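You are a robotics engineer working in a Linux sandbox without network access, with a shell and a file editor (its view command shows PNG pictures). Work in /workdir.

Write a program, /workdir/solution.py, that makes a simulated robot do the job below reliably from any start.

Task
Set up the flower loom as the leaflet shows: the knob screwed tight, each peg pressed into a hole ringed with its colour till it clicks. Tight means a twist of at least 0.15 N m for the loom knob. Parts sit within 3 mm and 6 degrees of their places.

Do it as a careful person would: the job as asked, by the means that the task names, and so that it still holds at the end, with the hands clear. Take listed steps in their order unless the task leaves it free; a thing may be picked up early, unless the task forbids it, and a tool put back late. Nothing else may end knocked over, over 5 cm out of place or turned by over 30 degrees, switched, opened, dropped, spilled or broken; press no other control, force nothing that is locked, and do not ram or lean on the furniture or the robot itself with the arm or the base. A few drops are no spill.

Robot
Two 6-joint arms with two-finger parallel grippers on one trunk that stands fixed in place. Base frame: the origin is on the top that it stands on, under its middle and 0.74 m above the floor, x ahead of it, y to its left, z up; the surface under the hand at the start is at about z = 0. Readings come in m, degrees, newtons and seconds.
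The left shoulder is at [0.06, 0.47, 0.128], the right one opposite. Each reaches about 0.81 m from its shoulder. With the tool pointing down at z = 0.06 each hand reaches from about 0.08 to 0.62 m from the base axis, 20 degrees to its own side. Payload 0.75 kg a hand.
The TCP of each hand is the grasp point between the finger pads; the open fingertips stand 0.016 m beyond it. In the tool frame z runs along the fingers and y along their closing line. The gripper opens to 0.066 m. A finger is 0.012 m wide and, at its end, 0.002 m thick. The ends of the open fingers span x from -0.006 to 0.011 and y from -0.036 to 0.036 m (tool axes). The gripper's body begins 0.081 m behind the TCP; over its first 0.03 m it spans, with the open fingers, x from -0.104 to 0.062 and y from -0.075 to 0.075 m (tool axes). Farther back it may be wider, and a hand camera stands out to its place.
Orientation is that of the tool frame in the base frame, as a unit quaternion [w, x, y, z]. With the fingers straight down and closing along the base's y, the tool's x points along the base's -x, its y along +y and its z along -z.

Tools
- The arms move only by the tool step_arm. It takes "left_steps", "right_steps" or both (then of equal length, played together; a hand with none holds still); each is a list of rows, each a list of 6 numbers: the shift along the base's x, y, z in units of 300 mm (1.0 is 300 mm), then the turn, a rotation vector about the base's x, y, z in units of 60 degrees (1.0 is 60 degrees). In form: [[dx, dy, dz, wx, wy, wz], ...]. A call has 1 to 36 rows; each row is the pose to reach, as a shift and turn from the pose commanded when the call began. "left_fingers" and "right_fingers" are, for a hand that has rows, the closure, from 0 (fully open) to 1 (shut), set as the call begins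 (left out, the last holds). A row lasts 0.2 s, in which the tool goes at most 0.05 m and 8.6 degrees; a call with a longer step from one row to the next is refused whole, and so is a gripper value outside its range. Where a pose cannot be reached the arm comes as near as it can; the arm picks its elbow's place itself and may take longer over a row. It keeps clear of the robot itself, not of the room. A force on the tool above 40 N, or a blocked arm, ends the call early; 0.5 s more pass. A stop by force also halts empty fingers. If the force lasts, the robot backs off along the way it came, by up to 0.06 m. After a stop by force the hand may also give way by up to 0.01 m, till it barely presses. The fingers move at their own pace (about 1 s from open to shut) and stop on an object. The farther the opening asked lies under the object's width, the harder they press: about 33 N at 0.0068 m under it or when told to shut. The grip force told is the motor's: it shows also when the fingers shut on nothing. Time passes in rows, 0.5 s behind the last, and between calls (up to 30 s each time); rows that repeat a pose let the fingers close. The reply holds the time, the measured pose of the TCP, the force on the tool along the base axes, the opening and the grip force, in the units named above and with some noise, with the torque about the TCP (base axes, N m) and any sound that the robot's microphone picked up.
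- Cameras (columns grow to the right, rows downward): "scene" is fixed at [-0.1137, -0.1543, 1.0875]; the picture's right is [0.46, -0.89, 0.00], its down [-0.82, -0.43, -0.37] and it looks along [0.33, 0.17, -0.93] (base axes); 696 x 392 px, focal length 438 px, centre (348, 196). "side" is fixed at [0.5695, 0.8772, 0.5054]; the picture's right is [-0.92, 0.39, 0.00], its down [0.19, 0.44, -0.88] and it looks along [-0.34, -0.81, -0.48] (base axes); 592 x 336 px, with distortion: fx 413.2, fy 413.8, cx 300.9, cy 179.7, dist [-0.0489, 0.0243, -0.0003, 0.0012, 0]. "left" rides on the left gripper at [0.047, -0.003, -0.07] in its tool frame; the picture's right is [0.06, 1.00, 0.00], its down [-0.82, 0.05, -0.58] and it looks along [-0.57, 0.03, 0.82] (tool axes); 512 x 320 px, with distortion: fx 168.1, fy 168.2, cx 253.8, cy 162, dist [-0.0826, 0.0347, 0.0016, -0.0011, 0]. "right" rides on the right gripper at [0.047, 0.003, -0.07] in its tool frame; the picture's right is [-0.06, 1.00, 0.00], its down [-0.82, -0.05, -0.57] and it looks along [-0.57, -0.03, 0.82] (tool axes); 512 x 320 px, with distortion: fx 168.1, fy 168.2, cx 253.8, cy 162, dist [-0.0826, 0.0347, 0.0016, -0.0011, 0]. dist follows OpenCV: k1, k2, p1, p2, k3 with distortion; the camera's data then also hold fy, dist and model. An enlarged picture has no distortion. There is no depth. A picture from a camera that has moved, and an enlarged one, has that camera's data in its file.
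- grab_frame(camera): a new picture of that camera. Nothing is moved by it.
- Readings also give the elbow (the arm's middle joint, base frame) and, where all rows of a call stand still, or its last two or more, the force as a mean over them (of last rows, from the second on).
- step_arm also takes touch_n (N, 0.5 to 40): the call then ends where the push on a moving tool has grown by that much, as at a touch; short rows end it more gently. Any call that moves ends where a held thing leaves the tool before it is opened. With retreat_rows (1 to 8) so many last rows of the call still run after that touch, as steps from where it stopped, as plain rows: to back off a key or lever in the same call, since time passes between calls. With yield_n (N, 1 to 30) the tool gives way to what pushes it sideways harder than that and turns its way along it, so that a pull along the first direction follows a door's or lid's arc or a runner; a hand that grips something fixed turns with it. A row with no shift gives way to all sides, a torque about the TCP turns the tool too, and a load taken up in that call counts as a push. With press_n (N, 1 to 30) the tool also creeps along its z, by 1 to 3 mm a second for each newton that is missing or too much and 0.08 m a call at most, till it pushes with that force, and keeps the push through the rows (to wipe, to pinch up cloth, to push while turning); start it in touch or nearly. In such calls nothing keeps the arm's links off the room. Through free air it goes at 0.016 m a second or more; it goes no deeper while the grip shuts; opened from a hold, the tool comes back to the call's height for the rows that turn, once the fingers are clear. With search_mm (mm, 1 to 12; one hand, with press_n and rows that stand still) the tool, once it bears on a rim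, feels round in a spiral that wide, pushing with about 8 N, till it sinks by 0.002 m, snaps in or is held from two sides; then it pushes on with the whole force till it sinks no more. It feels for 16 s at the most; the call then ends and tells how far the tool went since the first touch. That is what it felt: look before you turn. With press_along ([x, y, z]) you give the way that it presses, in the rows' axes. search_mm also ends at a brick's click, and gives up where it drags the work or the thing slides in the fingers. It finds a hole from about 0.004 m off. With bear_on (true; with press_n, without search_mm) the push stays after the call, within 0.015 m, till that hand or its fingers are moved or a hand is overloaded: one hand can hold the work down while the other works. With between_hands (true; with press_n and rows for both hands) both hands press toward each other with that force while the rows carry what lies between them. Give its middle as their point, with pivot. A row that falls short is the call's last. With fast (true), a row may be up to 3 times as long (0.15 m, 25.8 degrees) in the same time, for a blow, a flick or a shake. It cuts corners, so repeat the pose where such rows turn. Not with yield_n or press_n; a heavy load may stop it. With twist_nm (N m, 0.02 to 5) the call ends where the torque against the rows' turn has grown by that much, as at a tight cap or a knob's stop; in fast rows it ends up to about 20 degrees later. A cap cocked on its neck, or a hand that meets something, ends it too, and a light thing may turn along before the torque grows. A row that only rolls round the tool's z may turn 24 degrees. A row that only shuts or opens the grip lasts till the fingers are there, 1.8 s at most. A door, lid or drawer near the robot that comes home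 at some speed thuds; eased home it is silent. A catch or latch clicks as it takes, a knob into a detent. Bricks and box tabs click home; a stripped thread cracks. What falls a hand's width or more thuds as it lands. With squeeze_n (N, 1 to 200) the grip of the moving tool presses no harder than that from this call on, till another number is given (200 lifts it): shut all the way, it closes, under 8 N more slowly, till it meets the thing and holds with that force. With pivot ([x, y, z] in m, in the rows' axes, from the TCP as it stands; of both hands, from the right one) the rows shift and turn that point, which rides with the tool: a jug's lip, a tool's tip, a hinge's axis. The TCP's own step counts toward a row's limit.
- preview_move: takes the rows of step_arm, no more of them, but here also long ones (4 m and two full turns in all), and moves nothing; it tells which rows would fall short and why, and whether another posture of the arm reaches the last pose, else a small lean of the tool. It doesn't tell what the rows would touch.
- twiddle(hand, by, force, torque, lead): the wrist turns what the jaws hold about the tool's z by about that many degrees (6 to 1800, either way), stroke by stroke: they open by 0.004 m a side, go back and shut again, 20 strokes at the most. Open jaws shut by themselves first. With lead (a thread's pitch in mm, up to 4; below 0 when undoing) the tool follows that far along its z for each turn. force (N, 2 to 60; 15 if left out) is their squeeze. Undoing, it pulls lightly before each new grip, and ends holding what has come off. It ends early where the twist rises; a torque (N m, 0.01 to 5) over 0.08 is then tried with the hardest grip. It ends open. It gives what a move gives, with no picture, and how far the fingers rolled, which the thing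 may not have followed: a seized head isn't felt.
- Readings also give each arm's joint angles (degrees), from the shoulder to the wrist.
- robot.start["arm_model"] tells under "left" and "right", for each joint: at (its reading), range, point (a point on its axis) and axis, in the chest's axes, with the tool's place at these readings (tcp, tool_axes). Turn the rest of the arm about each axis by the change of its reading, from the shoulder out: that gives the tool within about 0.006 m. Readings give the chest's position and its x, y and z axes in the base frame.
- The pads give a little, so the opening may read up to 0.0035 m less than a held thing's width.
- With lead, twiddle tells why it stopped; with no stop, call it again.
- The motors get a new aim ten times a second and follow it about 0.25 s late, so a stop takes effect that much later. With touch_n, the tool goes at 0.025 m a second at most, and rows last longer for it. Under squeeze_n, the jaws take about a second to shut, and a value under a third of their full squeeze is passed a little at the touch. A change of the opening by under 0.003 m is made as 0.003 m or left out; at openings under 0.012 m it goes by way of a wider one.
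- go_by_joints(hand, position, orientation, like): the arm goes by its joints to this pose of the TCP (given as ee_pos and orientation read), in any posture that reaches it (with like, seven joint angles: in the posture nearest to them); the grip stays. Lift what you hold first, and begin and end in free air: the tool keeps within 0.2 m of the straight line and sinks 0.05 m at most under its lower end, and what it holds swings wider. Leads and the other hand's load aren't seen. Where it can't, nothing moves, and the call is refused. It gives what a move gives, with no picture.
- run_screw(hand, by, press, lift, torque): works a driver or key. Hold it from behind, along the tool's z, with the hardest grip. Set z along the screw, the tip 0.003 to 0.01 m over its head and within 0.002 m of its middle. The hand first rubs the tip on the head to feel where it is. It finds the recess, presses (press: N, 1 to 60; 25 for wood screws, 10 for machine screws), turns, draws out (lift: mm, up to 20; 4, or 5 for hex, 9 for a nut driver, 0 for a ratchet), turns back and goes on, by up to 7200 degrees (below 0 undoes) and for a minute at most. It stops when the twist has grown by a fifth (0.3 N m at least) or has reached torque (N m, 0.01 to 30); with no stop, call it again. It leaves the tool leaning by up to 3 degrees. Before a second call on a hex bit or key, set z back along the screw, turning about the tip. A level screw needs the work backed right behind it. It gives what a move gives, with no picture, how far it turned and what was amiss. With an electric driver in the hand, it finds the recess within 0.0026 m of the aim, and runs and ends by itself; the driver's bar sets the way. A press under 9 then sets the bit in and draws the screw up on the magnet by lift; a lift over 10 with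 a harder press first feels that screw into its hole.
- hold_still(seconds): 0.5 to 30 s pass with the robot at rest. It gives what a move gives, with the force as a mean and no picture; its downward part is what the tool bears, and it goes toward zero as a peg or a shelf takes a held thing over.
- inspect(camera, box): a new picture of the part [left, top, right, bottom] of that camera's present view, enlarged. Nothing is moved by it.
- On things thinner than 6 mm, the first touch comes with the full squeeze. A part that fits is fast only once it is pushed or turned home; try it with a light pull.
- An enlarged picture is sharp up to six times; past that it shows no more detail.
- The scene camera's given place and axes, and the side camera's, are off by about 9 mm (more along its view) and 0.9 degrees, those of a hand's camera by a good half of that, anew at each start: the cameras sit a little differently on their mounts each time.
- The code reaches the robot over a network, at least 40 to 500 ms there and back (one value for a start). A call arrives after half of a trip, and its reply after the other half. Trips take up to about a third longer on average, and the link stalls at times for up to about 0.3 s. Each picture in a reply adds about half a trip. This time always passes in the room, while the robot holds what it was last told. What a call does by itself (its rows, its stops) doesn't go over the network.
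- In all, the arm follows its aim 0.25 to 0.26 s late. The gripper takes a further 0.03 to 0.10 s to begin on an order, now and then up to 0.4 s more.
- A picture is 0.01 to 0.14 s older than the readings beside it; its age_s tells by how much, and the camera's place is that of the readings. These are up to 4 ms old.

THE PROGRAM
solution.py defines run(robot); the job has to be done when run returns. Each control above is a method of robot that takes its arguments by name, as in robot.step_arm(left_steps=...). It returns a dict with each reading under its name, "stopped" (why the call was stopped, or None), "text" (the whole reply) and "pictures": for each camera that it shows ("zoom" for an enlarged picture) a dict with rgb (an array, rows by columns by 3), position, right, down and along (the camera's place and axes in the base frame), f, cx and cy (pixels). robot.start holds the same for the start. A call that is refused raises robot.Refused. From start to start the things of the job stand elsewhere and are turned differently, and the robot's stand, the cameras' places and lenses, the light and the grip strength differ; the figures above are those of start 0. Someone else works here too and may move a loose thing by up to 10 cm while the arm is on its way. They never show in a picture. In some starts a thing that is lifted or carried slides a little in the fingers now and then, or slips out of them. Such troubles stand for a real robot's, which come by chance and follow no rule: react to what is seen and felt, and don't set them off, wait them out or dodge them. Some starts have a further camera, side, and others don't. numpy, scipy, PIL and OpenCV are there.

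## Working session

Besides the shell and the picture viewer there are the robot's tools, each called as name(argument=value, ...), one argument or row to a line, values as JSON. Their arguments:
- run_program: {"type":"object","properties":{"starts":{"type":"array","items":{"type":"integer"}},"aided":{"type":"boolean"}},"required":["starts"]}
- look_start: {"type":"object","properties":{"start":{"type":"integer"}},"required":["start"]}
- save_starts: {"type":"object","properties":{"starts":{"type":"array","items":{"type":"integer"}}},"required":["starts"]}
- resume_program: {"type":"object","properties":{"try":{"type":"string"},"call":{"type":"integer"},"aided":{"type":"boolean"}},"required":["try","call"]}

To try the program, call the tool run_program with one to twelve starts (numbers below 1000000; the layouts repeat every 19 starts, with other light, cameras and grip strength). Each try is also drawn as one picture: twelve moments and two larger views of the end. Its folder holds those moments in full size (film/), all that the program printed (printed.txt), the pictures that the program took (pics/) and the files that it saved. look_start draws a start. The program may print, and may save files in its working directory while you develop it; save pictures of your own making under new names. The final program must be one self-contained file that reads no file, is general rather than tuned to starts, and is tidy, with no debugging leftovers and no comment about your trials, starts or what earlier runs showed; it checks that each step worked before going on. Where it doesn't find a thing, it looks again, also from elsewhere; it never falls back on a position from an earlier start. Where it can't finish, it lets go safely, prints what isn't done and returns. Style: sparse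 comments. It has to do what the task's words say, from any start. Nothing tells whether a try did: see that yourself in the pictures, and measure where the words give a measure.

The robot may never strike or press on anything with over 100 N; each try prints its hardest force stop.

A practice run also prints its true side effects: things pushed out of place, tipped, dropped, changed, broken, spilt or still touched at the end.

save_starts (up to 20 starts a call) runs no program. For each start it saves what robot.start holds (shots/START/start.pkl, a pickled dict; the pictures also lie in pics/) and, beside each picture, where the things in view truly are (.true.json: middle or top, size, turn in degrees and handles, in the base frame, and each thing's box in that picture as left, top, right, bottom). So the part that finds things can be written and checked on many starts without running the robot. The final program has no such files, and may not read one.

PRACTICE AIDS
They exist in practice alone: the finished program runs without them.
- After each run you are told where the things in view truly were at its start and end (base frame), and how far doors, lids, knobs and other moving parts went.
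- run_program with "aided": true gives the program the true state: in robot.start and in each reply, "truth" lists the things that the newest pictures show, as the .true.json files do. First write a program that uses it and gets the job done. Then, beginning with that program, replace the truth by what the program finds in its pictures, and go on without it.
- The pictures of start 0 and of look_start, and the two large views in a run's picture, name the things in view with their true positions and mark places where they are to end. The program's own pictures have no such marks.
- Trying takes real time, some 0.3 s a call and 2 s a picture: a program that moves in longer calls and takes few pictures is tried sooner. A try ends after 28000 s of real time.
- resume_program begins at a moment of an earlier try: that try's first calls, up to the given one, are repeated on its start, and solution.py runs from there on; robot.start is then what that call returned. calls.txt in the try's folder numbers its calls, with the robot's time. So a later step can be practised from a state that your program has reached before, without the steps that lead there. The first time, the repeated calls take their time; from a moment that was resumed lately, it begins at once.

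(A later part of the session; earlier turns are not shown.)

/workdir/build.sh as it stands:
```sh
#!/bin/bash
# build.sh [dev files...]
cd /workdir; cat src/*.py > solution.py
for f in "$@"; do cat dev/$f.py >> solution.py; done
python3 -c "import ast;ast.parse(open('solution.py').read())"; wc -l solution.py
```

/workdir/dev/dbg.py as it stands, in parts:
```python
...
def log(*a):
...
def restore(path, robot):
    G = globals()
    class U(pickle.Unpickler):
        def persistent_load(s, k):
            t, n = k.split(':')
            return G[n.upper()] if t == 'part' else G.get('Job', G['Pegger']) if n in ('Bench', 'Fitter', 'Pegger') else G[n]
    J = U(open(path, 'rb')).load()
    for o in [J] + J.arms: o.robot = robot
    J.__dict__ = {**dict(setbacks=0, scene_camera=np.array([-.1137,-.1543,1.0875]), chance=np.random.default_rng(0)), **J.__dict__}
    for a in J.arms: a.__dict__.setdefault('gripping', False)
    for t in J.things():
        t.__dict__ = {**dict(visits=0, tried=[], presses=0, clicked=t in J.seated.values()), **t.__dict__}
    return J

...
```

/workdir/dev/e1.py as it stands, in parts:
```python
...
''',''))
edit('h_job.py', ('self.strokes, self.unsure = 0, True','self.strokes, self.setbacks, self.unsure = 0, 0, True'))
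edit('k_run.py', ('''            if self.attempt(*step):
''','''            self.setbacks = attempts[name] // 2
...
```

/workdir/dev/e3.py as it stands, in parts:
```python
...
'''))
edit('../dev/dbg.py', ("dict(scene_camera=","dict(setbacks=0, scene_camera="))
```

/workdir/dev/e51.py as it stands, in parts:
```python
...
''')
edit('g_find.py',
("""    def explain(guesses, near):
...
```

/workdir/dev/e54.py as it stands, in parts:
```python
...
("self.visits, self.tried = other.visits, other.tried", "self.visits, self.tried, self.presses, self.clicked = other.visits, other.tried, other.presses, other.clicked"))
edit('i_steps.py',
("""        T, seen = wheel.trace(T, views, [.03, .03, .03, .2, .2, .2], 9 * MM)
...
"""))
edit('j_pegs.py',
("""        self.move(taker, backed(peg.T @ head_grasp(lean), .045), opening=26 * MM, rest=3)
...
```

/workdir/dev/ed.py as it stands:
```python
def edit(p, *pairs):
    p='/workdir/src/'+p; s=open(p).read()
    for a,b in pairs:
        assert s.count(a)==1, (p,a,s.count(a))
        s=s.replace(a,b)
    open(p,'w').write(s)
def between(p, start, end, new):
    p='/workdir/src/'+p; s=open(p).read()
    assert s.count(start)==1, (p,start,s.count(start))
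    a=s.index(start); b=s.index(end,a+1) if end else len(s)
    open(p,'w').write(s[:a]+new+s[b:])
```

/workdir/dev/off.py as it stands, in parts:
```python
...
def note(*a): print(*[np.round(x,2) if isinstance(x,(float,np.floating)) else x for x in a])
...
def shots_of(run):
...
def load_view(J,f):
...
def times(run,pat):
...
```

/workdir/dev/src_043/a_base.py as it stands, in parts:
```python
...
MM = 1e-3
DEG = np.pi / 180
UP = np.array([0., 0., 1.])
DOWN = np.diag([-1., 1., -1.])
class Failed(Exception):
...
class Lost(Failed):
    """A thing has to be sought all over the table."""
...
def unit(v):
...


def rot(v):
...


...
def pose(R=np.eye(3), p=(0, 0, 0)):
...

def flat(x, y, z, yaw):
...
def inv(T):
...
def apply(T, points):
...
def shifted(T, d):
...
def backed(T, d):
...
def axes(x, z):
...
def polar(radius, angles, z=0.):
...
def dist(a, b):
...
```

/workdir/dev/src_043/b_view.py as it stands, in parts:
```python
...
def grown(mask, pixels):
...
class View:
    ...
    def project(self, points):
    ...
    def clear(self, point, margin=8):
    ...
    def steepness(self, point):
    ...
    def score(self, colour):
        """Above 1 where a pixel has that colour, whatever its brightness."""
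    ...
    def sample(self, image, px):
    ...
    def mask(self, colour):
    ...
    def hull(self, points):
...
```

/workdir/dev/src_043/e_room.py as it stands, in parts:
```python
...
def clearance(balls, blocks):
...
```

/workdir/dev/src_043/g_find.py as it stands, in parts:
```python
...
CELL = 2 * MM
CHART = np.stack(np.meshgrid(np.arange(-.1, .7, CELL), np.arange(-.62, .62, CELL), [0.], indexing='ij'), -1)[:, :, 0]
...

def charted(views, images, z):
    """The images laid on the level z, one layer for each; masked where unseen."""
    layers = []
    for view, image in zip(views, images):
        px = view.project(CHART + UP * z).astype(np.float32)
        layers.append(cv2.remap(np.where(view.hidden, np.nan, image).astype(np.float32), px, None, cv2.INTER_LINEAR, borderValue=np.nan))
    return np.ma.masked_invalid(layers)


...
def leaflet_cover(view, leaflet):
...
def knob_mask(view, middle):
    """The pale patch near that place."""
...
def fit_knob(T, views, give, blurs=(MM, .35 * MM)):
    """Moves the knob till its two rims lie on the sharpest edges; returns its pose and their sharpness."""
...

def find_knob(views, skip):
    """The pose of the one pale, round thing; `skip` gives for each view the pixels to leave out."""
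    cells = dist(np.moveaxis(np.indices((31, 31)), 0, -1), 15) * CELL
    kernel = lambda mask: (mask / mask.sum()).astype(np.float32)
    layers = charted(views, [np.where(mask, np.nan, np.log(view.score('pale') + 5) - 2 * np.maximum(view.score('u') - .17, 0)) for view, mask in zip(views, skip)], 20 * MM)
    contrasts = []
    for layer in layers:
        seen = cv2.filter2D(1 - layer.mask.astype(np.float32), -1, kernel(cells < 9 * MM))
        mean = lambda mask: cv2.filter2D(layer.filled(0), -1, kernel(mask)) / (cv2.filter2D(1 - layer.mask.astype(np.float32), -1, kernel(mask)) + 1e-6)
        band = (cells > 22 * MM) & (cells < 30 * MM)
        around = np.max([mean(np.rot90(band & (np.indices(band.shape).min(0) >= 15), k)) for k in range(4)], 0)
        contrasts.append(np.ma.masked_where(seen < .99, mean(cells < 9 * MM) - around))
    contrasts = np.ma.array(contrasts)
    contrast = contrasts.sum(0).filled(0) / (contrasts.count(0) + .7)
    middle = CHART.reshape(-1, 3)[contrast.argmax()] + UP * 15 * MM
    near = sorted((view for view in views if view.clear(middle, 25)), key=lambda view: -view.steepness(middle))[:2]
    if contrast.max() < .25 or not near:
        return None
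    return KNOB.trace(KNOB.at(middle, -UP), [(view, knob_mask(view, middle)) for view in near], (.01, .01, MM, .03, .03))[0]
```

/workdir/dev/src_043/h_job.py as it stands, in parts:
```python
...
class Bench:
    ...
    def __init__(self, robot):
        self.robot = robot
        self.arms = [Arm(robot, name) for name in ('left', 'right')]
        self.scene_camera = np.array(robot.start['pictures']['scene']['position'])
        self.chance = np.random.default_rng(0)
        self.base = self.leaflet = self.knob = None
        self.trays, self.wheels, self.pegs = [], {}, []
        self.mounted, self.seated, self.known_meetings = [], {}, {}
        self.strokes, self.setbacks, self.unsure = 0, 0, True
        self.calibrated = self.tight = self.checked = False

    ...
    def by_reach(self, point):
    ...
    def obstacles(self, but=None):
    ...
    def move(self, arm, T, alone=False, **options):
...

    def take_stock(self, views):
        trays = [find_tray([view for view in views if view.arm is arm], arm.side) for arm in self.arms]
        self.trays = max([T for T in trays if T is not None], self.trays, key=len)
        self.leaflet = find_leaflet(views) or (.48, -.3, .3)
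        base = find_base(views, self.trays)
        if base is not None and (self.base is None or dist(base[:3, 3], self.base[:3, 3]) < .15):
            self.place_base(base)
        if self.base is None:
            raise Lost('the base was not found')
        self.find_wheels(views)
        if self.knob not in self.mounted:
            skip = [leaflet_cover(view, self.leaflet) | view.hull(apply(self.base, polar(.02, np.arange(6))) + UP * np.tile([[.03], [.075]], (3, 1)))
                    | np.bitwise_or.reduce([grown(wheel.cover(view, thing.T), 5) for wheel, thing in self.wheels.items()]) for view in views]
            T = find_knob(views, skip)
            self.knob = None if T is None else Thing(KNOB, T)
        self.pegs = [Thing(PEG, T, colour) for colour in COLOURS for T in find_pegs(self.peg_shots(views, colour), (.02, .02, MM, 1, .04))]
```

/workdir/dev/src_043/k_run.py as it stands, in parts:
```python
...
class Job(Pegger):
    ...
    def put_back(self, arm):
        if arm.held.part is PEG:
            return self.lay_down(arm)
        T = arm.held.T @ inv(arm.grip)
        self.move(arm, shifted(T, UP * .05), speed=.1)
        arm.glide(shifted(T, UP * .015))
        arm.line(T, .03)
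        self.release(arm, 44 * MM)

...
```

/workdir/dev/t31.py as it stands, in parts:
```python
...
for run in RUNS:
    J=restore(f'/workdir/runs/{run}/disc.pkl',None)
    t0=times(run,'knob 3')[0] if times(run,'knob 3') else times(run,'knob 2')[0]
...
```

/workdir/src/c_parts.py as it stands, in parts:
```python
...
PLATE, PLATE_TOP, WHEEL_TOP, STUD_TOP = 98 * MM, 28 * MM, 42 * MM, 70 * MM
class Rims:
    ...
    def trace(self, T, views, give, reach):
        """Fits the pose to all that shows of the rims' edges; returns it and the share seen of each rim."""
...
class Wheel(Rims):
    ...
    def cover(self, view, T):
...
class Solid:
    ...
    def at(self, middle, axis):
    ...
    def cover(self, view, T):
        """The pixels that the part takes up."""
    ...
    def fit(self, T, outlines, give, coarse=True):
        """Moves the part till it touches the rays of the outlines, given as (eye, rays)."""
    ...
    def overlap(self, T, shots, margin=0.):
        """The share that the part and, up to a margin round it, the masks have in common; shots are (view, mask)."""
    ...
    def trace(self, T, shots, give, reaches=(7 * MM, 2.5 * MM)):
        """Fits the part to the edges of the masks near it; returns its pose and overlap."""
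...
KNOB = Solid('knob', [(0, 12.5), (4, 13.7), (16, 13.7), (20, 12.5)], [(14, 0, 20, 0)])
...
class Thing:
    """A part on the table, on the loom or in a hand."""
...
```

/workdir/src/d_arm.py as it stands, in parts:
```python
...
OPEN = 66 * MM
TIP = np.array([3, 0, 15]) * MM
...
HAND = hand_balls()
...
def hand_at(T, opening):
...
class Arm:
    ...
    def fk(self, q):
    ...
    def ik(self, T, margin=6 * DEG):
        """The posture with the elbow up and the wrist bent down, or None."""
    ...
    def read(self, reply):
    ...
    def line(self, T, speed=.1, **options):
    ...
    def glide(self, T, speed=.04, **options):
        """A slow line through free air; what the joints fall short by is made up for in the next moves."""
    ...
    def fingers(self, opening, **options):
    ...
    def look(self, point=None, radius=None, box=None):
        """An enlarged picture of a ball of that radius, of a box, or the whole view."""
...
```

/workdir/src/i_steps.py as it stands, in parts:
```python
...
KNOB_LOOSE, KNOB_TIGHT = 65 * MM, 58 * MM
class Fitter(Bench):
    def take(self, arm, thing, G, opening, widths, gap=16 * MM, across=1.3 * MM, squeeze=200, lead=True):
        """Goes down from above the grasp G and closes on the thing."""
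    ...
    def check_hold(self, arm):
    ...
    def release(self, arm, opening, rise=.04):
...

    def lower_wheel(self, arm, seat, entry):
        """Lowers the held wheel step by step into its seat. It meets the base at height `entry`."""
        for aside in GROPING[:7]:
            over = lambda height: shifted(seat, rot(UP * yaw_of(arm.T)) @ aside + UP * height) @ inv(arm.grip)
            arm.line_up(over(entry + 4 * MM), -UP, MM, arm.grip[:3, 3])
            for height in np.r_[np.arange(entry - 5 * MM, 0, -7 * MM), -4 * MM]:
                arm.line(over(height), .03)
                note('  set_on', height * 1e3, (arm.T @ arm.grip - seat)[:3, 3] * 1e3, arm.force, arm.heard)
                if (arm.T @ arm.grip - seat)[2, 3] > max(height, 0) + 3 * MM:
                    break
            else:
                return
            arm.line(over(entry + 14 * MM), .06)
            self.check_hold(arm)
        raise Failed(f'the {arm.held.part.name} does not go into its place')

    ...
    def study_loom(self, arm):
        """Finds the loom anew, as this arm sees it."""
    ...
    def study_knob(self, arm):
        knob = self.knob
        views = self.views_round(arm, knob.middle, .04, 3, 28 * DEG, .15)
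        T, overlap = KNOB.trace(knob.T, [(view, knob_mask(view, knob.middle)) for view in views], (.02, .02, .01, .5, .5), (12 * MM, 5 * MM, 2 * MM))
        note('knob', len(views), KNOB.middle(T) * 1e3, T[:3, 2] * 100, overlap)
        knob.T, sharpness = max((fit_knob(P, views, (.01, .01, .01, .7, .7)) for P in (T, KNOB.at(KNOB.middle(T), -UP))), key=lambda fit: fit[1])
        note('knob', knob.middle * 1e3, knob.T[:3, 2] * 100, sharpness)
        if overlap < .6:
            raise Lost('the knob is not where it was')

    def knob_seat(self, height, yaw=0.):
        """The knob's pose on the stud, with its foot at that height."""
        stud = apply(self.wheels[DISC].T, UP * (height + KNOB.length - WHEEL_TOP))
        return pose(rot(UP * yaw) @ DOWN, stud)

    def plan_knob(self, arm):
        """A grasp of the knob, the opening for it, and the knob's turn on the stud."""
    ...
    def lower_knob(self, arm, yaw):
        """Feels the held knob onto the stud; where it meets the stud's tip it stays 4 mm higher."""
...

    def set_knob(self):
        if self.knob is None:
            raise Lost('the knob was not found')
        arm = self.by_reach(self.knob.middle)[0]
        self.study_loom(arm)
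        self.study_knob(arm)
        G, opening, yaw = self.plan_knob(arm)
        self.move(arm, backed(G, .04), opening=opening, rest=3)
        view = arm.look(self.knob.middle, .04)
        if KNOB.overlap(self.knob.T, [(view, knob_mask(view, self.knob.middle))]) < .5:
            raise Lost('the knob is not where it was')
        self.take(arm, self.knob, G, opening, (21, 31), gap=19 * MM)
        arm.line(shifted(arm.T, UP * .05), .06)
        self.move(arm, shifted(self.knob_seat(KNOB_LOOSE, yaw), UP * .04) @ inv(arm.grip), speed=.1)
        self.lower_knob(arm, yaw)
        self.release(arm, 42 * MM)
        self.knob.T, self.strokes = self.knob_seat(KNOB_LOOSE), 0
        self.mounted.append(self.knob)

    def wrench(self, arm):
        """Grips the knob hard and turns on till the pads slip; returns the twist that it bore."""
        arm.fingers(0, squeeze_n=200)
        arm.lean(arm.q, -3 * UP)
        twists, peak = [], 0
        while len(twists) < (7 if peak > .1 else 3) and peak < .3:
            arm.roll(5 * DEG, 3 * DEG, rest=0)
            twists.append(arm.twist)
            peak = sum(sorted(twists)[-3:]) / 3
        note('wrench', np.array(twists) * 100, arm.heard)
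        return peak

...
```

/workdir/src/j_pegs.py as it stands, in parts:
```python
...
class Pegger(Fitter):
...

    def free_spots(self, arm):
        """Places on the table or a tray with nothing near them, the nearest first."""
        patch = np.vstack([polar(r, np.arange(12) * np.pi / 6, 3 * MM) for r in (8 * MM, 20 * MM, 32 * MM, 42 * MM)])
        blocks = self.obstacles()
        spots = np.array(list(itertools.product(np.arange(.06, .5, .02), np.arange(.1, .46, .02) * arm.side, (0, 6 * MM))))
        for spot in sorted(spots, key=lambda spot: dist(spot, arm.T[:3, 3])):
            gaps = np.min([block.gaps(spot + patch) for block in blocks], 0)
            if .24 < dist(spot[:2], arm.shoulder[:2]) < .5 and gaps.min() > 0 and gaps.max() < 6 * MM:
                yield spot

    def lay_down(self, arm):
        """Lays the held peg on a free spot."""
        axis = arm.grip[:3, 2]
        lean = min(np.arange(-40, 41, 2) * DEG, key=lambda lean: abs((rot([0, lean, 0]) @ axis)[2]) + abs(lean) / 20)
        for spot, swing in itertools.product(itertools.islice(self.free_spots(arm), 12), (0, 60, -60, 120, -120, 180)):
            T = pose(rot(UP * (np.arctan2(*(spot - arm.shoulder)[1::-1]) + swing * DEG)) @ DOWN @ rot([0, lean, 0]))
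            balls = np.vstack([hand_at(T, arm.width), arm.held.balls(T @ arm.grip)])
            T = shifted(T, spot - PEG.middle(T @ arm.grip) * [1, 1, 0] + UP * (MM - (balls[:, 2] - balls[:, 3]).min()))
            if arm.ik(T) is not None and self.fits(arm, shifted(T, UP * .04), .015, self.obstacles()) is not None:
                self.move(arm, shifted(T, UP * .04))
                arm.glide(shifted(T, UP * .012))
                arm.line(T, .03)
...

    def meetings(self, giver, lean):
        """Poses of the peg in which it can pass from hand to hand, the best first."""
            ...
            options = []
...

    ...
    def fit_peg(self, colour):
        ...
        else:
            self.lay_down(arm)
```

View /workdir/v/a.png

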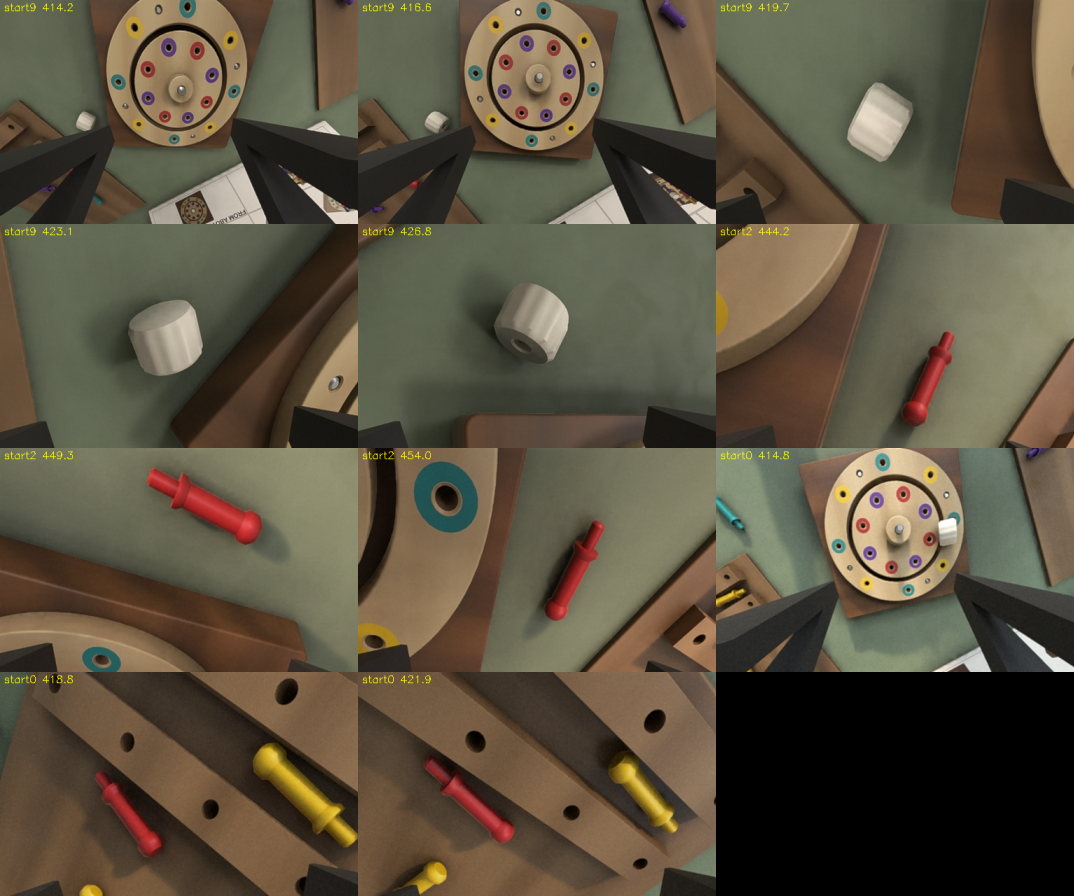

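```bash
cd /workdir/dev && python3 - <<'E'
from ed import *
edit('g_find.py',
('''def charted(views, images, z):
    """The images laid on the level z, one layer for each; masked where unseen."""''','''def charted(views, images, z):
    """The images laid on the level z (one, or one for each cell), a layer for each; masked where unseen."""'''),
("px = view.project(CHART + UP * z)","px = view.project(CHART + np.multiply.outer(z, UP))"))
between('g_find.py','def find_knob(',None,'''def knob_upright(T, views):
    """The knob's pose, or that with its ends swapped, by which end shows the hole."""
    face = np.vstack([polar(r * MM, np.arange(12) * np.pi / 6) for r in (1.5, 3, 7, 9)])
    ends, holes = [T, KNOB.at(KNOB.middle(T), -T[:3, 2])], [[], []]
    for view, (k, P) in itertools.product(views, enumerate(ends)):
        if unit(P[:3, 3] - view.T[:3, 3]) @ P[:3, 2] > .25:
            inner, outer = np.log(view.sample(view.score('light'), view.project(apply(P, face))) + 5).reshape(2, -1)
            holes[k].append(np.abs(inner - np.median(outer)).mean())
    note('   holes', np.array(holes[0]) * 100, np.array(holes[1]) * 100)
    return ends[int(max(holes[0], default=.1) > max(holes[1], default=.1))]


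def find_knob(views, skip, levels):
    """The middle of the one pale, round thing; `skip` gives for each view the pixels to leave out."""
    cells = dist(np.moveaxis(np.indices((31, 31)), 0, -1), 15) * CELL
    kernel = lambda mask: (mask / mask.sum()).astype(np.float32)
    pales = [np.where(mask, np.nan, np.log(view.score('pale') + 5) - 2 * np.maximum(view.score('u') - .17, 0)) for view, mask in zip(views, skip)]
    contrasts = []
    for layer in charted(views, pales, levels + 20 * MM):
        seen = lambda mask: cv2.filter2D(1 - layer.mask.astype(np.float32), -1, kernel(mask))
        mean = lambda mask: cv2.filter2D(layer.filled(0), -1, kernel(mask)) / (seen(mask) + 1e-6)
        band = (cells > 22 * MM) & (cells < 30 * MM)
        around = np.max([mean(np.rot90(band & (np.indices(band.shape).min(0) >= 15), k)) for k in range(4)], 0)
        contrasts.append(np.ma.masked_where(seen(cells < 9 * MM) < .99, mean(cells < 9 * MM) - around))
    contrasts = np.ma.array(contrasts)
    contrast = contrasts.sum(0).filled(0) / (contrasts.count(0) + .7)
    global _C; _C = contrast
    middle = CHART.reshape(-1, 3)[contrast.argmax()] + UP * (levels.flat[contrast.argmax()] + 15 * MM)
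    near = sorted((view for view in views if view.clear(middle, 25)), key=lambda view: -view.steepness(middle))[:2]
    if contrast.max() < .25 or not near:
        return None
    return KNOB.trace(KNOB.at(middle, -UP), [(view, knob_mask(view, middle)) for view in near], (.01, .01, MM, .03, .03))[0]
''')
E
cat > t53.py <<'E'
from off import *
def views_of(J,run,t0,t1):
    out=[]
    for t,f in shots_of(run):
        if t0<t<t1:
            v=load_view(J,f); a=v.arm
            T=a.fk(v.q+a.offset); fingers=hand_at(T,OPEN)[:,:3]
            for side in (1,-1): v.hidden|=v.hull(fingers[(HAND[:,4]==side)&(HAND[:,2]>-45*MM)])
            out.append(v)
    return out
def peaks(C,n=4):
    C=C.copy(); out=[]
    for k in range(n):
        i=C.argmax(); p=CHART.reshape(-1,3)[i]; out.append(f'{C.max():.2f}@{p[0]*1e3:.0f},{p[1]*1e3:.0f}'); C[dist(CHART,p)<.03]=0
    return out
if __name__=='__main__':
  for run,st,t0,t1 in (('045_start15','look_round_655',464,543),('038_start0','look_round_403',335,416),('038_start2','look_round_430',352,442),('038_start9','look_round_406',335,417),('046_start22','look_round_387',314,388)):
    J=restore(f'/workdir/runs/{run}/{st}.pkl',None)
    V=views_of(J,run,t0,t1)
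    loose=[t for t in J.wheels.values() if t not in J.mounted]
    skip=[np.bitwise_or.reduce([leaflet_cover(v,J.leaflet)]+[grown(t.part.cover(v,t.T),5) for t in loose]) for v in V]
    levels=np.where(np.abs(apply(inv(J.base),CHART))[...,:2].max(-1)<PLATE,38*MM,0)
    T=find_knob(V,skip,levels)
    print(run,len(V),J.base[:2,3]*1e3,peaks(sys.modules['off'].__dict__['_C']),None if T is None else KNOB.middle(T)*1e3)
E
python3 t53.py
```

```text
045_start15 26 [395.38  20.77] ['0.81@338,-18', '0.43@548,-198', '0.38@32,454', '0.38@462,22'] [338.12 -14.5   52.68]
038_start0 24 [302.7    4.89] ['0.49@328,58', '0.42@280,-290', '0.39@280,-246', '0.24@66,472'] [331.85  57.06  51.73]
038_start2 26 [314.8  -24.23] ['0.47@350,16', '0.32@32,458', '0.31@234,-32', '0.30@406,618'] [354.39  15.73  48.92]
038_start9 26 [331.89  18.67] ['0.43@298,-124', '0.30@290,-230', '0.29@288,98', '0.23@288,-276'] [ 298.14 -127.21   12.37]
046_start22 24 [219.19 -39.43] ['0.76@-76,526', '0.53@226,-172', '0.49@180,-114', '0.35@50,256'] None
```

```bash
cd /workdir/dev && python3 - <<'E'
from ed import *
edit('g_find.py',
('''def find_knob(views, skip, levels):
    """The middle of the one pale, round thing; `skip` gives for each view the pixels to leave out."""''',
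'''def find_knob(views, skip, levels, doubts):
    """The pose of the one pale, round thing; `skip` gives the pixels to leave out, `levels` and `doubts` are charts."""'''),
("(contrasts.count(0) + .7)\n    global _C; _C = contrast\n","(contrasts.count(0) + .7) - doubts\n"),
("if contrast.max() < .25 or not near","if contrast.max() < .2 or not near"))
between('h_job.py',"        if self.knob not in self.mounted:\n","        self.pegs = [Thing",'''        if self.knob not in self.mounted:
            self.seek_knob(views)
''')
edit('h_job.py',("    def take_stock(self, views):",'''    def seek_knob(self, views):
        loose = [thing for thing in self.wheels.values() if thing not in self.mounted]
        skip = [np.bitwise_or.reduce([leaflet_cover(view, self.leaflet)] + [grown(thing.part.cover(view, thing.T), 5) for thing in loose])
                for view in views]
        levels = (np.abs(apply(inv(self.base), CHART))[..., :2].max(-1) < PLATE) * 38 * MM
        doubts = sum(dist(CHART[..., :2], arm.shoulder[:2]) < .12 for arm in self.arms) + (dist(CHART, 0) < .07)
        T = find_knob(views, skip, levels, doubts + sum(.2 * (dist(CHART[..., :2], place[:2]) < .02) for place in self.decoys))
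        self.knob = None if T is None else Thing(KNOB, T)

    def take_stock(self, views):'''),
("self.trays, self.wheels, self.pegs = [], {}, []","self.trays, self.wheels, self.pegs, self.decoys = [], {}, [], []"))
s=open('/workdir/src/j_pegs.py').read()
a=s.index('    def free_spots'); b=s.index('    def lay_down'); c=s.index('    def meetings')
free=s[a:b]
between('j_pegs.py','    def free_spots','    def meetings','''    def lay_peg_down(self, arm):
        axis = arm.grip[:3, 2]
        arm.held.visits, arm.held.tried = 0, []
        self.lay_down(arm, min(np.arange(-40, 41, 2) * DEG, key=lambda lean: abs((rot([0, lean, 0]) @ axis)[2]) + abs(lean) / 20))

''')
edit('j_pegs.py',("            self.lay_down(arm)\n","            self.lay_peg_down(arm)\n"))
edit('k_run.py',("return self.lay_down(arm)","return self.lay_peg_down(arm)"))
edit('i_steps.py',("    def lower_wheel(",free+'''    def lay_down(self, arm, lean):
        """Lets the held thing go on a free spot, with the hand leaning by that much."""
        blocks = self.obstacles()
        for spot, swing in itertools.product(itertools.islice(self.free_spots(arm), 25), (0, 60, -60, 120, -120, 180)):
            T = pose(rot(UP * (np.arctan2(*(spot - arm.shoulder)[1::-1]) + swing * DEG)) @ DOWN @ rot([0, lean, 0]))
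            balls = np.vstack([hand_at(T, arm.width), arm.held.balls(T @ arm.grip)])
            T = shifted(T, spot - arm.held.part.middle(T @ arm.grip) * [1, 1, 0] + UP * (MM - (balls[:, 2] - balls[:, 3]).min()))
            if (arm.ik(T) is not None and arm.ik(backed(T, .04), 2 * DEG) is not None and clearance(hand_at(T, arm.width)[HAND[:, 3] > .01], blocks) > 3 * MM
                    and self.fits(arm, shifted(T, UP * .04), .015, blocks) is not None):
                self.move(arm, shifted(T, UP * .04))
                arm.glide(shifted(T, UP * .012))
                arm.line(T, .03)
                return self.release(arm, min(arm.width + 14 * MM, OPEN))
        raise Failed(f'there is no free spot for the {arm.held.part.name}')

    def lower_wheel('''))
between('i_steps.py',"        T, overlap = KNOB.trace(knob.T","    def knob_seat",'''        shots = [(view, knob_mask(view, knob.middle)) for view in views]
        T, _ = KNOB.trace(knob.T, shots, (.02, .02, .01, .5, .5), (12 * MM, 5 * MM, 2 * MM))
        guesses = [T] + [KNOB.at(KNOB.middle(T), axis) for axis in (-UP, *polar(1, np.arange(4) * np.pi / 4))]
        fits = [fit_knob(P, views, (.01, .01, .01, .7, .7)) for P in guesses]
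        T, sharpness = max(fits, key=lambda fit: fit[1])
        note('knob', KNOB.middle(T) * 1e3, T[:3, 2] * 100, np.array([f[1] for f in fits]) * 100, _)
        if sharpness < 1.5:
            self.decoys.append(knob.middle)
            raise Lost('the knob is not where it was')
        knob.T = knob_upright(T, views)

''')
between('i_steps.py',"    def set_knob","    def wrench",'''    def take_knob(self, arm, G, opening):
        self.move(arm, backed(G, .04), opening=opening, rest=3)
        view = arm.look(self.knob.middle, .04)
        if KNOB.overlap(self.knob.T, [(view, knob_mask(view, self.knob.middle))]) < .5:
            raise Lost('the knob is not where it was')
        self.take(arm, self.knob, G, opening, (24, 32), gap=19 * MM)
        arm.line(shifted(arm.T, UP * .05), .06)
        self.check_hold(arm)

    def tip_knob(self, arm):
        """Lets a knob that lies on its side or its top go so tilted that it settles a quarter turn nearer to upright."""
        axis, plans, blocks = self.knob.T[:3, 2], [], self.obstacles(self.knob)
        ways = [axis] if abs(axis[2]) < .8 else polar(1, np.arange(12) * np.pi / 6)
        for way, roll, lean, opening in itertools.product(ways, (0, 15, -15), (25, 15, 5), (42 * MM, 34 * MM)):
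            R = axes(way, -UP) @ rot([roll * DEG, 0, 0]) @ rot([0, lean * DEG, 0])
            G = pose(R, self.knob.middle - R @ (TIP - UP * 5 * MM))
            if arm.ik(G) is not None and all(self.fits(arm, T, 0, blocks) is not None for T in (backed(G, .04), shifted(G, UP * .05))):
                room = min(clearance(hand_at(G, opening), blocks), opening / 2 - 14 * MM, 4 * MM)
                plans.append((room / MM + (lean - abs(roll)) / 10, G, opening))
        if not plans:
            raise Failed('the knob is out of reach')
        note('tip', max(p[0] for p in plans))
        self.take_knob(arm, *max(plans, key=lambda plan: plan[0])[1:])
        self.lay_down(arm, -48 * DEG)

    def set_knob(self):
        if self.knob is None:
            raise Lost('the knob was not found')
        arm = self.by_reach(self.knob.middle)[0]
        self.study_loom(arm)
        self.study_knob(arm)
        if self.knob.T[2, 2] > -.75:
            return self.tip_knob(arm)
        if dist(self.knob.middle, KNOB.middle(self.knob_seat(KNOB_LOOSE))) > .01:
            G, opening, yaw = self.plan_knob(arm)
            self.take_knob(arm, G, opening)
            self.move(arm, shifted(self.knob_seat(KNOB_LOOSE, yaw), UP * .04) @ inv(arm.grip), speed=.1)
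            self.lower_knob(arm, yaw)
            self.release(arm, 42 * MM)
        self.knob.T, self.strokes = self.knob_seat(KNOB_LOOSE), 0
        self.mounted.append(self.knob)

''')
edit('../dev/dbg.py',("dict(setbacks=0,","dict(decoys=[], setbacks=0,"))
E
cat > t54.py <<'E'
from t53 import *
import time
for run,st,t0,t1,mid in (('038_start9','look_round_406',417.5,427,(300,-121,13.5)),('046_start22','look_round_136',294,304,None),('038_start0','look_round_403',417,426,None),('046_start20','disc',None,None,None),('046_start27','disc',None,None,None)):
    fs=glob.glob(f'/workdir/runs/{run}/{st}.pkl') or [f'/workdir/runs/{run}/disc.pkl']
    J=restore(fs[0],None)
    if t0 is None: t1=times(run,' knob 3')[0]+.5; t0=times(run,'STEP put on the knob')[0]
    V=views_of(J,run,t0,t1)[-3:]
    J.views_round=lambda *a: V
    c=time.process_time()
    try: J.study_knob(None); print(run,len(V),J.knob.T[:3,2])
    except Failed as e: print(run,len(V),repr(e))
    print('cpu',time.process_time()-c)
E
python3 t54.py
```

```text
knob [ 299.86 -128.19   12.74] [90.23 42.36  8.  ] [146.23 136.6  183.26 180.88 134.54 136.45] 0.67
   holes [] [22.56]
038_start9 3 [0.9  0.42 0.08]
cpu 1.8170225329999998
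knob [ 302.68 -228.66   13.31] [ -0.44 -32.08 -94.71] [231.64 232.12 133.64 137.28 131.32 139.19] 0.69
   holes [0.79 0.9  1.74] []
046_start22 3 [-0.   -0.32 -0.95]
cpu 1.0573074720000002
knob [ 280.56 -290.49   26.64] [ 86.7    0.36 -49.83] [143.66  93.8  134.8  107.49  91.09  99.39] 0.52
038_start0 3 Lost('the knob is not where it was')
cpu 1.0023140339999999
knob [ 233.83 -405.06   12.01] [  0.06  31.24 -95.  ] [210.68 211.01 140.55 139.21 133.23 156.01] 0.87
   holes [1.44 1.42 1.42] []
046_start20 3 [ 0.    0.31 -0.95]
cpu 0.9638693160000003
knob [ 357.23 -481.93   15.85] [   0.56    0.7  -100.  ] [212.01 212.04 140.99 138.4  126.47 138.44] 0.84
   holes [1.42 1.13 1.86] []
046_start27 3 [ 0.01  0.01 -1.  ]
cpu 0.8867714549999999
```

```bash
cd /workdir/dev && python3 - <<'E'
from ed import *
edit('i_steps.py',("""        T, sharpness = max(fits, key=lambda fit: fit[1])
        note('knob', KNOB.middle(T) * 1e3, T[:3, 2] * 100, np.array([f[1] for f in fits]) * 100, _)
        if sharpness < 1.5:
""","""        T, likeness = max(((T, sharpness + KNOB.overlap(T, shots)) for T, sharpness in fits), key=lambda fit: fit[1])
        note('knob', KNOB.middle(T) * 1e3, T[:3, 2] * 100, np.array([f[1] for f in fits]) * 100, likeness)
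        if likeness < 2.15:
"""))
E
python3 t54.py | grep "^knob"; cat > x_drop.py <<'E'
_lk = Fitter.lower_knob
_done = []
def _drop(self, arm, yaw):
    if _done: return _lk(self, arm, yaw)
    _done.append(1)
    rng = np.random.default_rng(int(abs(self.base[0, 3]) * 1e6))
    for k in range(200):
        onloom = rng.random() < .5
        p = self.base[:3, 3] + (polar(rng.uniform(.035, .07), rng.uniform(0, 6.3), .1) if onloom else polar(rng.uniform(.16, .22), -np.pi / 2 + rng.uniform(-.7, .4), .08))
        T = pose(rot(UP * rng.uniform(-1, 2.5)) @ DOWN @ rot([0, -rng.uniform(35, 65) * DEG, 0]), p)
        if self.fits(arm, T, .01, self.obstacles()) is not None: break
    self.move(arm, T, speed=.1, rest=3)
    note('DROP', onloom, p * 1e3)
    arm.fingers(44 * MM)
    self.check_hold(arm)
    arm.held = None
    raise Lost('dropped')
Fitter.lower_knob = _drop
_sk = Fitter.set_knob
def _set(self):
    _sk(self)
    if self.knob in self.mounted: raise SystemExit
Fitter.set_knob = _set
E
cd ..; ./build.sh dbg x_drop
```

```text
knob [ 299.86 -128.19   12.74] [90.23 42.36  8.  ] [146.23 136.6  183.26 180.88 134.54 136.45] 2.52
knob [ 302.68 -228.66   13.31] [ -0.44 -32.08 -94.71] [231.64 232.12 133.64 137.28 131.32 139.19] 3.01
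knob [ 280.56 -290.49   26.64] [ 86.7    0.36 -49.83] [143.66  93.8  134.8  107.49  91.09  99.39] 1.95
knob [ 233.83 -405.06   12.01] [  0.06  31.24 -95.  ] [210.68 211.01 140.55 139.21 133.23 156.01] 2.98
knob [ 357.23 -481.93   15.85] [   0.56    0.7  -100.  ] [212.01 212.04 140.99 138.4  126.47 138.44] 2.95
2423 solution.py
```

run_program(
  starts=[1,2,5,9,12,16],
)

```text
start 1: the program ran to its end; ended at 1011 s after 476 calls; force stops 0; side effects: none; picture: runs/047_start1/film.png
truly, at the start (base frame, m): loom base middle [0.293, -0.001, 0.035], turned 27.0 degrees; loom ring middle [0.413, 0.32, 0.013], turned -90.0 degrees; loom disc middle [0.421, -0.233, 0.021], turned -147.0 degrees; loom knob middle [0.24, -0.405, 0.013], turned -12.0 degrees; loom peg middle [0.147, -0.26, 0.006], turned 47.0 degrees; loom peg middle [0.285, 0.207, 0.01], turned -76.0 degrees; loom peg middle [0.202, 0.239, 0.006], turned 165.0 degrees; loom peg middle [0.491, -0.355, 0.012], turned 61.0 degrees; loom peg middle [0.24, 0.392, 0.032], turned -90.0 degrees; loom peg middle [0.255, -0.194, 0.012], turned 86.0 degrees; loom peg middle [0.5, -0.398, 0.01], turned -84.0 degrees; loom peg middle [0.297, 0.433, 0.009], turned 135.0 degrees; loom peg middle [0.087, 0.202, 0.006], turned -17.0 degrees; loom peg middle [0.325, -0.176, 0.008], turned 100.0 degrees; loom peg middle [0.258, 0.35, 0.03], turned 91.0 degrees; loom peg middle [0.199, -0.29, 0.006], turned 76.0 degrees
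truly, at the end (base frame, m): loom base middle [0.293, -0.001, 0.035], turned 27.0 degrees; loom ring middle [0.293, -0.001, 0.035], turned -153.0 degrees; loom disc middle [0.293, -0.001, 0.043], turned -153.0 degrees; loom knob middle [0.293, -0.001, 0.076], turned -11.0 degrees; loom peg middle [0.147, -0.26, 0.006], turned 47.0 degrees; loom peg middle [0.285, 0.207, 0.01], turned -75.0 degrees; loom peg middle [0.202, 0.239, 0.006], turned 165.0 degrees; loom peg middle [0.489, -0.354, 0.012], turned 61.0 degrees; loom peg middle [0.24, 0.392, 0.032], turned -90.0 degrees; loom peg middle [0.254, -0.193, 0.012], turned -94.0 degrees; loom peg middle [0.499, -0.397, 0.01], turned -89.0 degrees; loom peg middle [0.297, 0.433, 0.009], turned 135.0 degrees; loom peg middle [0.087, 0.202, 0.006], turned -17.0 degrees; loom peg middle [0.325, -0.175, 0.008], turned 93.0 degrees; loom peg middle [0.258, 0.35, 0.03], turned 91.0 degrees; loom peg middle [0.199, -0.29, 0.006], turned 76.0 degrees
Could not put on the knob this time: dropped.
Could not put on the knob this time: the knob is not where it was.
Could not put on the knob this time: the fingers missed the knob.
Could not put on the knob this time: the fingers missed the knob.
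Could not put on the knob this time: the fingers missed the knob.
Could not put on the knob this time: the fingers missed the knob.

start 2: the program ran to its end; ended at 900 s after 451 calls; force stops 0; side effects: none; picture: runs/047_start2/film.png
truly, at the start (base frame, m): loom base middle [0.314, -0.023, 0.035], turned 109.0 degrees; loom ring middle [0.413, 0.27, 0.013], turned -90.0 degrees; loom disc middle [0.448, -0.255, 0.021], turned 125.0 degrees; loom knob middle [0.337, -0.34, 0.016], turned 47.0 degrees; loom peg middle [0.197, -0.293, 0.006], turned -166.0 degrees; loom peg middle [0.419, 0.41, 0.006], turned -81.0 degrees; loom peg middle [0.211, 0.257, 0.006], turned 177.0 degrees; loom peg middle [0.224, -0.439, 0.011], turned -112.0 degrees; loom peg middle [0.249, 0.213, 0.024], turned -89.0 degrees; loom peg middle [0.351, -0.4, 0.012], turned 48.0 degrees; loom peg middle [0.486, -0.422, 0.012], turned 48.0 degrees; loom peg middle [0.261, 0.254, 0.012], turned -171.0 degrees; loom peg middle [0.119, 0.16, 0.006], turned 90.0 degrees; loom peg middle [0.429, -0.452, 0.01], turned 31.0 degrees; loom peg middle [0.466, 0.157, 0.006], turned -178.0 degrees; loom peg middle [0.141, -0.305, 0.006], turned 106.0 degrees
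truly, at the end (base frame, m): loom base middle [0.315, -0.023, 0.035], turned 109.0 degrees; loom ring middle [0.314, -0.023, 0.035], turned -161.0 degrees; loom disc middle [0.315, -0.023, 0.043], turned -161.0 degrees; loom knob middle [0.315, -0.023, 0.076], turned -12.0 degrees; loom peg middle [0.197, -0.293, 0.006], turned -166.0 degrees; loom peg middle [0.419, 0.41, 0.006], turned -81.0 degrees; loom peg middle [0.211, 0.257, 0.006], turned 177.0 degrees; loom peg middle [0.249, 0.213, 0.024], turned -89.0 degrees; loom peg middle [0.351, -0.4, 0.012], turned 48.0 degrees; loom peg middle [0.486, -0.422, 0.012], turned 48.0 degrees; loom peg middle [0.261, 0.254, 0.012], turned -171.0 degrees; loom peg middle [0.119, 0.16, 0.006], turned 90.0 degrees; loom peg middle [0.429, -0.452, 0.01], turned 7.0 degrees; loom peg middle [0.466, 0.157, 0.006], turned -178.0 degrees; loom peg middle [0.141, -0.305, 0.006], turned 106.0 degrees; loom peg middle [0.324, -0.416, 0.012], turned -52.0 degrees
Could not put on the knob this time: dropped.
Could not put on the knob this time: the knob is not where it was.
Could not put on the knob this time: the knob is not where it was.
Could not put on the knob this time: the knob is not where it was.

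start 5: the program ran to its end; ended at 688 s after 323 calls; force stops 0; side effects: none; picture: runs/047_start5/film.png
truly, at the start (base frame, m): loom base middle [0.341, -0.008, 0.035], turned 62.0 degrees; loom ring middle [0.41, 0.351, 0.013], turned -2.0 degrees; loom disc middle [0.375, -0.25, 0.021], turned 97.0 degrees; loom knob middle [0.416, -0.401, 0.014], turned -75.0 degrees; loom peg middle [0.155, -0.195, 0.006], turned 119.0 degrees; loom peg middle [0.249, 0.279, 0.024], turned -88.0 degrees; loom peg middle [0.115, 0.351, 0.006], turned 8.0 degrees; loom peg middle [0.479, -0.262, 0.012], turned -111.0 degrees; loom peg middle [0.27, 0.207, 0.006], turned 172.0 degrees; loom peg middle [0.303, -0.348, 0.012], turned 179.0 degrees; loom peg middle [0.267, -0.217, 0.012], turned -10.0 degrees; loom peg middle [0.267, 0.396, 0.012], turned -9.0 degrees; loom peg middle [0.159, 0.239, 0.006], turned -24.0 degrees; loom peg middle [0.242, -0.183, 0.01], turned -165.0 degrees; loom peg middle [0.291, 0.415, 0.012], turned -125.0 degrees; loom peg middle [0.092, -0.283, 0.006], turned -77.0 degrees
truly, at the end (base frame, m): loom base middle [0.342, -0.006, 0.035], turned 62.0 degrees; loom ring middle [0.342, -0.006, 0.035], turned -28.0 degrees; loom disc middle [0.342, -0.007, 0.043], turned 152.0 degrees; loom knob middle [0.342, -0.007, 0.076], turned -132.0 degrees; loom peg middle [0.129, -0.214, 0.006], turned 34.0 degrees; loom peg middle [0.249, 0.279, 0.024], turned -88.0 degrees; loom peg middle [0.115, 0.351, 0.006], turned 8.0 degrees; loom peg middle [0.479, -0.262, 0.012], turned -111.0 degrees; loom peg middle [0.27, 0.207, 0.006], turned 172.0 degrees; loom peg middle [0.303, -0.348, 0.012], turned 179.0 degrees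; loom peg middle [0.263, -0.219, 0.012], turned 157.0 degrees; loom peg middle [0.267, 0.396, 0.012], turned -9.0 degrees; loom peg middle [0.159, 0.239, 0.006], turned -24.0 degrees; loom peg middle [0.12, -0.172, 0.006], turned 71.0 degrees; loom peg middle [0.291, 0.415, 0.012], turned -125.0 degrees; loom peg middle [0.092, -0.283, 0.006], turned -77.0 degrees
Could not put on the knob this time: the knob is not where it was.
Could not put on the knob this time: dropped.

start 9: the program ran to its end; ended at 433 s after 246 calls; force stops 0; side effects: none; picture: runs/047_start9/film.png
truly, at the start (base frame, m): loom base middle [0.327, 0.021, 0.035], turned -128.0 degrees; loom ring middle [0.504, 0.338, 0.013], turned 172.0 degrees; loom disc middle [0.509, -0.27, 0.021], turned 96.0 degrees; loom knob middle [0.312, -0.386, 0.016], turned 150.0 degrees; loom peg middle [0.088, -0.229, 0.006], turned -147.0 degrees; loom peg middle [0.265, 0.373, 0.012], turned -9.0 degrees; loom peg middle [0.152, 0.277, 0.006], turned -122.0 degrees; loom peg middle [0.209, -0.374, 0.008], turned -176.0 degrees; loom peg middle [0.246, 0.222, 0.012], turned 95.0 degrees; loom peg middle [0.504, -0.394, 0.011], turned -46.0 degrees; loom peg middle [0.416, -0.249, 0.012], turned -100.0 degrees; loom peg middle [0.312, 0.386, 0.012], turned 10.0 degrees; loom peg middle [0.147, 0.365, 0.006], turned 121.0 degrees; loom peg middle [0.335, -0.23, 0.012], turned -41.0 degrees; loom peg middle [0.349, 0.241, 0.012], turned 118.0 degrees; loom peg middle [0.124, -0.321, 0.006], turned -7.0 degrees
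truly, at the end (base frame, m): loom base middle [0.326, 0.021, 0.035], turned -128.0 degrees; loom ring middle [0.327, 0.021, 0.035], turned 142.0 degrees; loom disc middle [0.326, 0.021, 0.043], turned 142.0 degrees; loom knob middle [0.326, 0.022, 0.076], turned -179.0 degrees; loom peg middle [0.088, -0.229, 0.006], turned -147.0 degrees; loom peg middle [0.265, 0.373, 0.012], turned -8.0 degrees; loom peg middle [0.152, 0.277, 0.006], turned -122.0 degrees; loom peg middle [0.209, -0.374, 0.008], turned -175.0 degrees; loom peg middle [0.246, 0.222, 0.012], turned 95.0 degrees; loom peg middle [0.504, -0.394, 0.011], turned -46.0 degrees; loom peg middle [0.416, -0.249, 0.012], turned -100.0 degrees; loom peg middle [0.312, 0.386, 0.012], turned 10.0 degrees; loom peg middle [0.147, 0.365, 0.006], turned 121.0 degrees; loom peg middle [0.335, -0.23, 0.012], turned -41.0 degrees; loom peg middle [0.349, 0.241, 0.012], turned 118.0 degrees; loom peg middle [0.124, -0.321, 0.006], turned -7.0 degrees
Could not put on the knob this time: dropped.

start 12: the program ran to its end; ended at 491 s after 269 calls; force stops 0; side effects: none; picture: runs/047_start12/film.png
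truly, at the start (base frame, m): loom base middle [0.237, -0.048, 0.035], turned -80.0 degrees; loom ring middle [0.363, 0.27, 0.013], turned -90.0 degrees; loom disc middle [0.39, -0.268, 0.021], turned 106.0 degrees; loom knob middle [0.333, -0.401, 0.016], turned 158.0 degrees; loom peg middle [0.081, -0.282, 0.006], turned 177.0 degrees; loom peg middle [0.211, 0.238, 0.012], turned -12.0 degrees; loom peg middle [0.038, 0.182, 0.006], turned 69.0 degrees; loom peg middle [0.299, -0.238, 0.008], turned 119.0 degrees; loom peg middle [0.188, 0.386, 0.008], turned 71.0 degrees; loom peg middle [0.474, -0.444, 0.008], turned 36.0 degrees; loom peg middle [0.289, -0.356, 0.012], turned 169.0 degrees; loom peg middle [0.255, 0.254, 0.012], turned -6.0 degrees; loom peg middle [0.161, 0.241, 0.006], turned 175.0 degrees; loom peg middle [0.218, -0.385, 0.012], turned -174.0 degrees; loom peg middle [0.363, 0.394, 0.006], turned 63.0 degrees; loom peg middle [0.127, -0.33, 0.006], turned -89.0 degrees
truly, at the end (base frame, m): loom base middle [0.237, -0.049, 0.035], turned -81.0 degrees; loom ring middle [0.237, -0.049, 0.035], turned -171.0 degrees; loom disc middle [0.237, -0.048, 0.043], turned 99.0 degrees; loom knob middle [0.236, -0.049, 0.076], turned 76.0 degrees; loom peg middle [0.081, -0.282, 0.006], turned 177.0 degrees; loom peg middle [0.211, 0.238, 0.012], turned -12.0 degrees; loom peg middle [0.038, 0.182, 0.006], turned 69.0 degrees; loom peg middle [0.299, -0.238, 0.008], turned 119.0 degrees; loom peg middle [0.188, 0.386, 0.008], turned 71.0 degrees; loom peg middle [0.474, -0.444, 0.008], turned 30.0 degrees; loom peg middle [0.289, -0.356, 0.012], turned 169.0 degrees; loom peg middle [0.255, 0.254, 0.012], turned -6.0 degrees; loom peg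 middle [0.161, 0.241, 0.006], turned 175.0 degrees; loom peg middle [0.218, -0.385, 0.012], turned -174.0 degrees; loom peg middle [0.363, 0.394, 0.006], turned 63.0 degrees; loom peg middle [0.127, -0.33, 0.006], turned -89.0 degrees
Could not put on the knob this time: dropped.

start 16: the program ran to its end; ended at 719 s after 334 calls; force stops 0; side effects: none; picture: runs/047_start16/film.png
truly, at the start (base frame, m): loom base middle [0.219, -0.01, 0.035], turned -115.0 degrees; loom ring middle [0.376, 0.256, 0.013], turned -87.0 degrees; loom disc middle [0.381, -0.302, 0.021], turned -90.0 degrees; loom knob middle [0.258, -0.25, 0.016], turned 31.0 degrees; loom peg middle [0.054, -0.28, 0.006], turned -110.0 degrees; loom peg middle [0.221, 0.167, 0.011], turned -50.0 degrees; loom peg middle [0.164, 0.19, 0.006], turned 88.0 degrees; loom peg middle [0.336, -0.448, 0.01], turned -25.0 degrees; loom peg middle [0.158, 0.352, 0.008], turned 166.0 degrees; loom peg middle [0.268, -0.295, 0.012], turned 7.0 degrees; loom peg middle [0.294, -0.306, 0.012], turned -130.0 degrees; loom peg middle [0.287, 0.383, 0.008], turned 106.0 degrees; loom peg middle [0.043, 0.207, 0.006], turned -100.0 degrees; loom peg middle [0.193, -0.456, 0.008], turned -169.0 degrees; loom peg middle [0.212, 0.296, 0.012], turned -11.0 degrees; loom peg middle [0.158, -0.372, 0.007], turned -157.0 degrees
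truly, at the end (base frame, m): loom base middle [0.218, -0.01, 0.035], turned -115.0 degrees; loom ring middle [0.218, -0.01, 0.035], turned -115.0 degrees; loom disc middle [0.219, -0.01, 0.043], turned -26.0 degrees; loom knob middle [0.218, -0.01, 0.076], turned -64.0 degrees; loom peg middle [0.054, -0.28, 0.006], turned -110.0 degrees; loom peg middle [0.221, 0.167, 0.011], turned -50.0 degrees; loom peg middle [0.164, 0.19, 0.006], turned 88.0 degrees; loom peg middle [0.158, 0.352, 0.008], turned 165.0 degrees; loom peg middle [0.267, -0.295, 0.012], turned 7.0 degrees; loom peg middle [0.293, -0.306, 0.012], turned -130.0 degrees; loom peg middle [0.287, 0.383, 0.008], turned 105.0 degrees; loom peg middle [0.043, 0.207, 0.006], turned -100.0 degrees; loom peg middle [0.193, -0.456, 0.008], turned -169.0 degrees; loom peg middle [0.212, 0.296, 0.012], turned -11.0 degrees; loom peg middle [0.158, -0.372, 0.007], turned -157.0 degrees; loom peg middle [0.467, -0.266, 0.01], turned -82.0 degrees
Could not put on the ring this time: the left arm was stopped: stopped in row 6 (left hand): the held thing left the tool; the commanded pose is now the measured one.
Could not clear the left hand this time: the ring slipped out of the left hand.
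Could not put on the knob this time: dropped.
```

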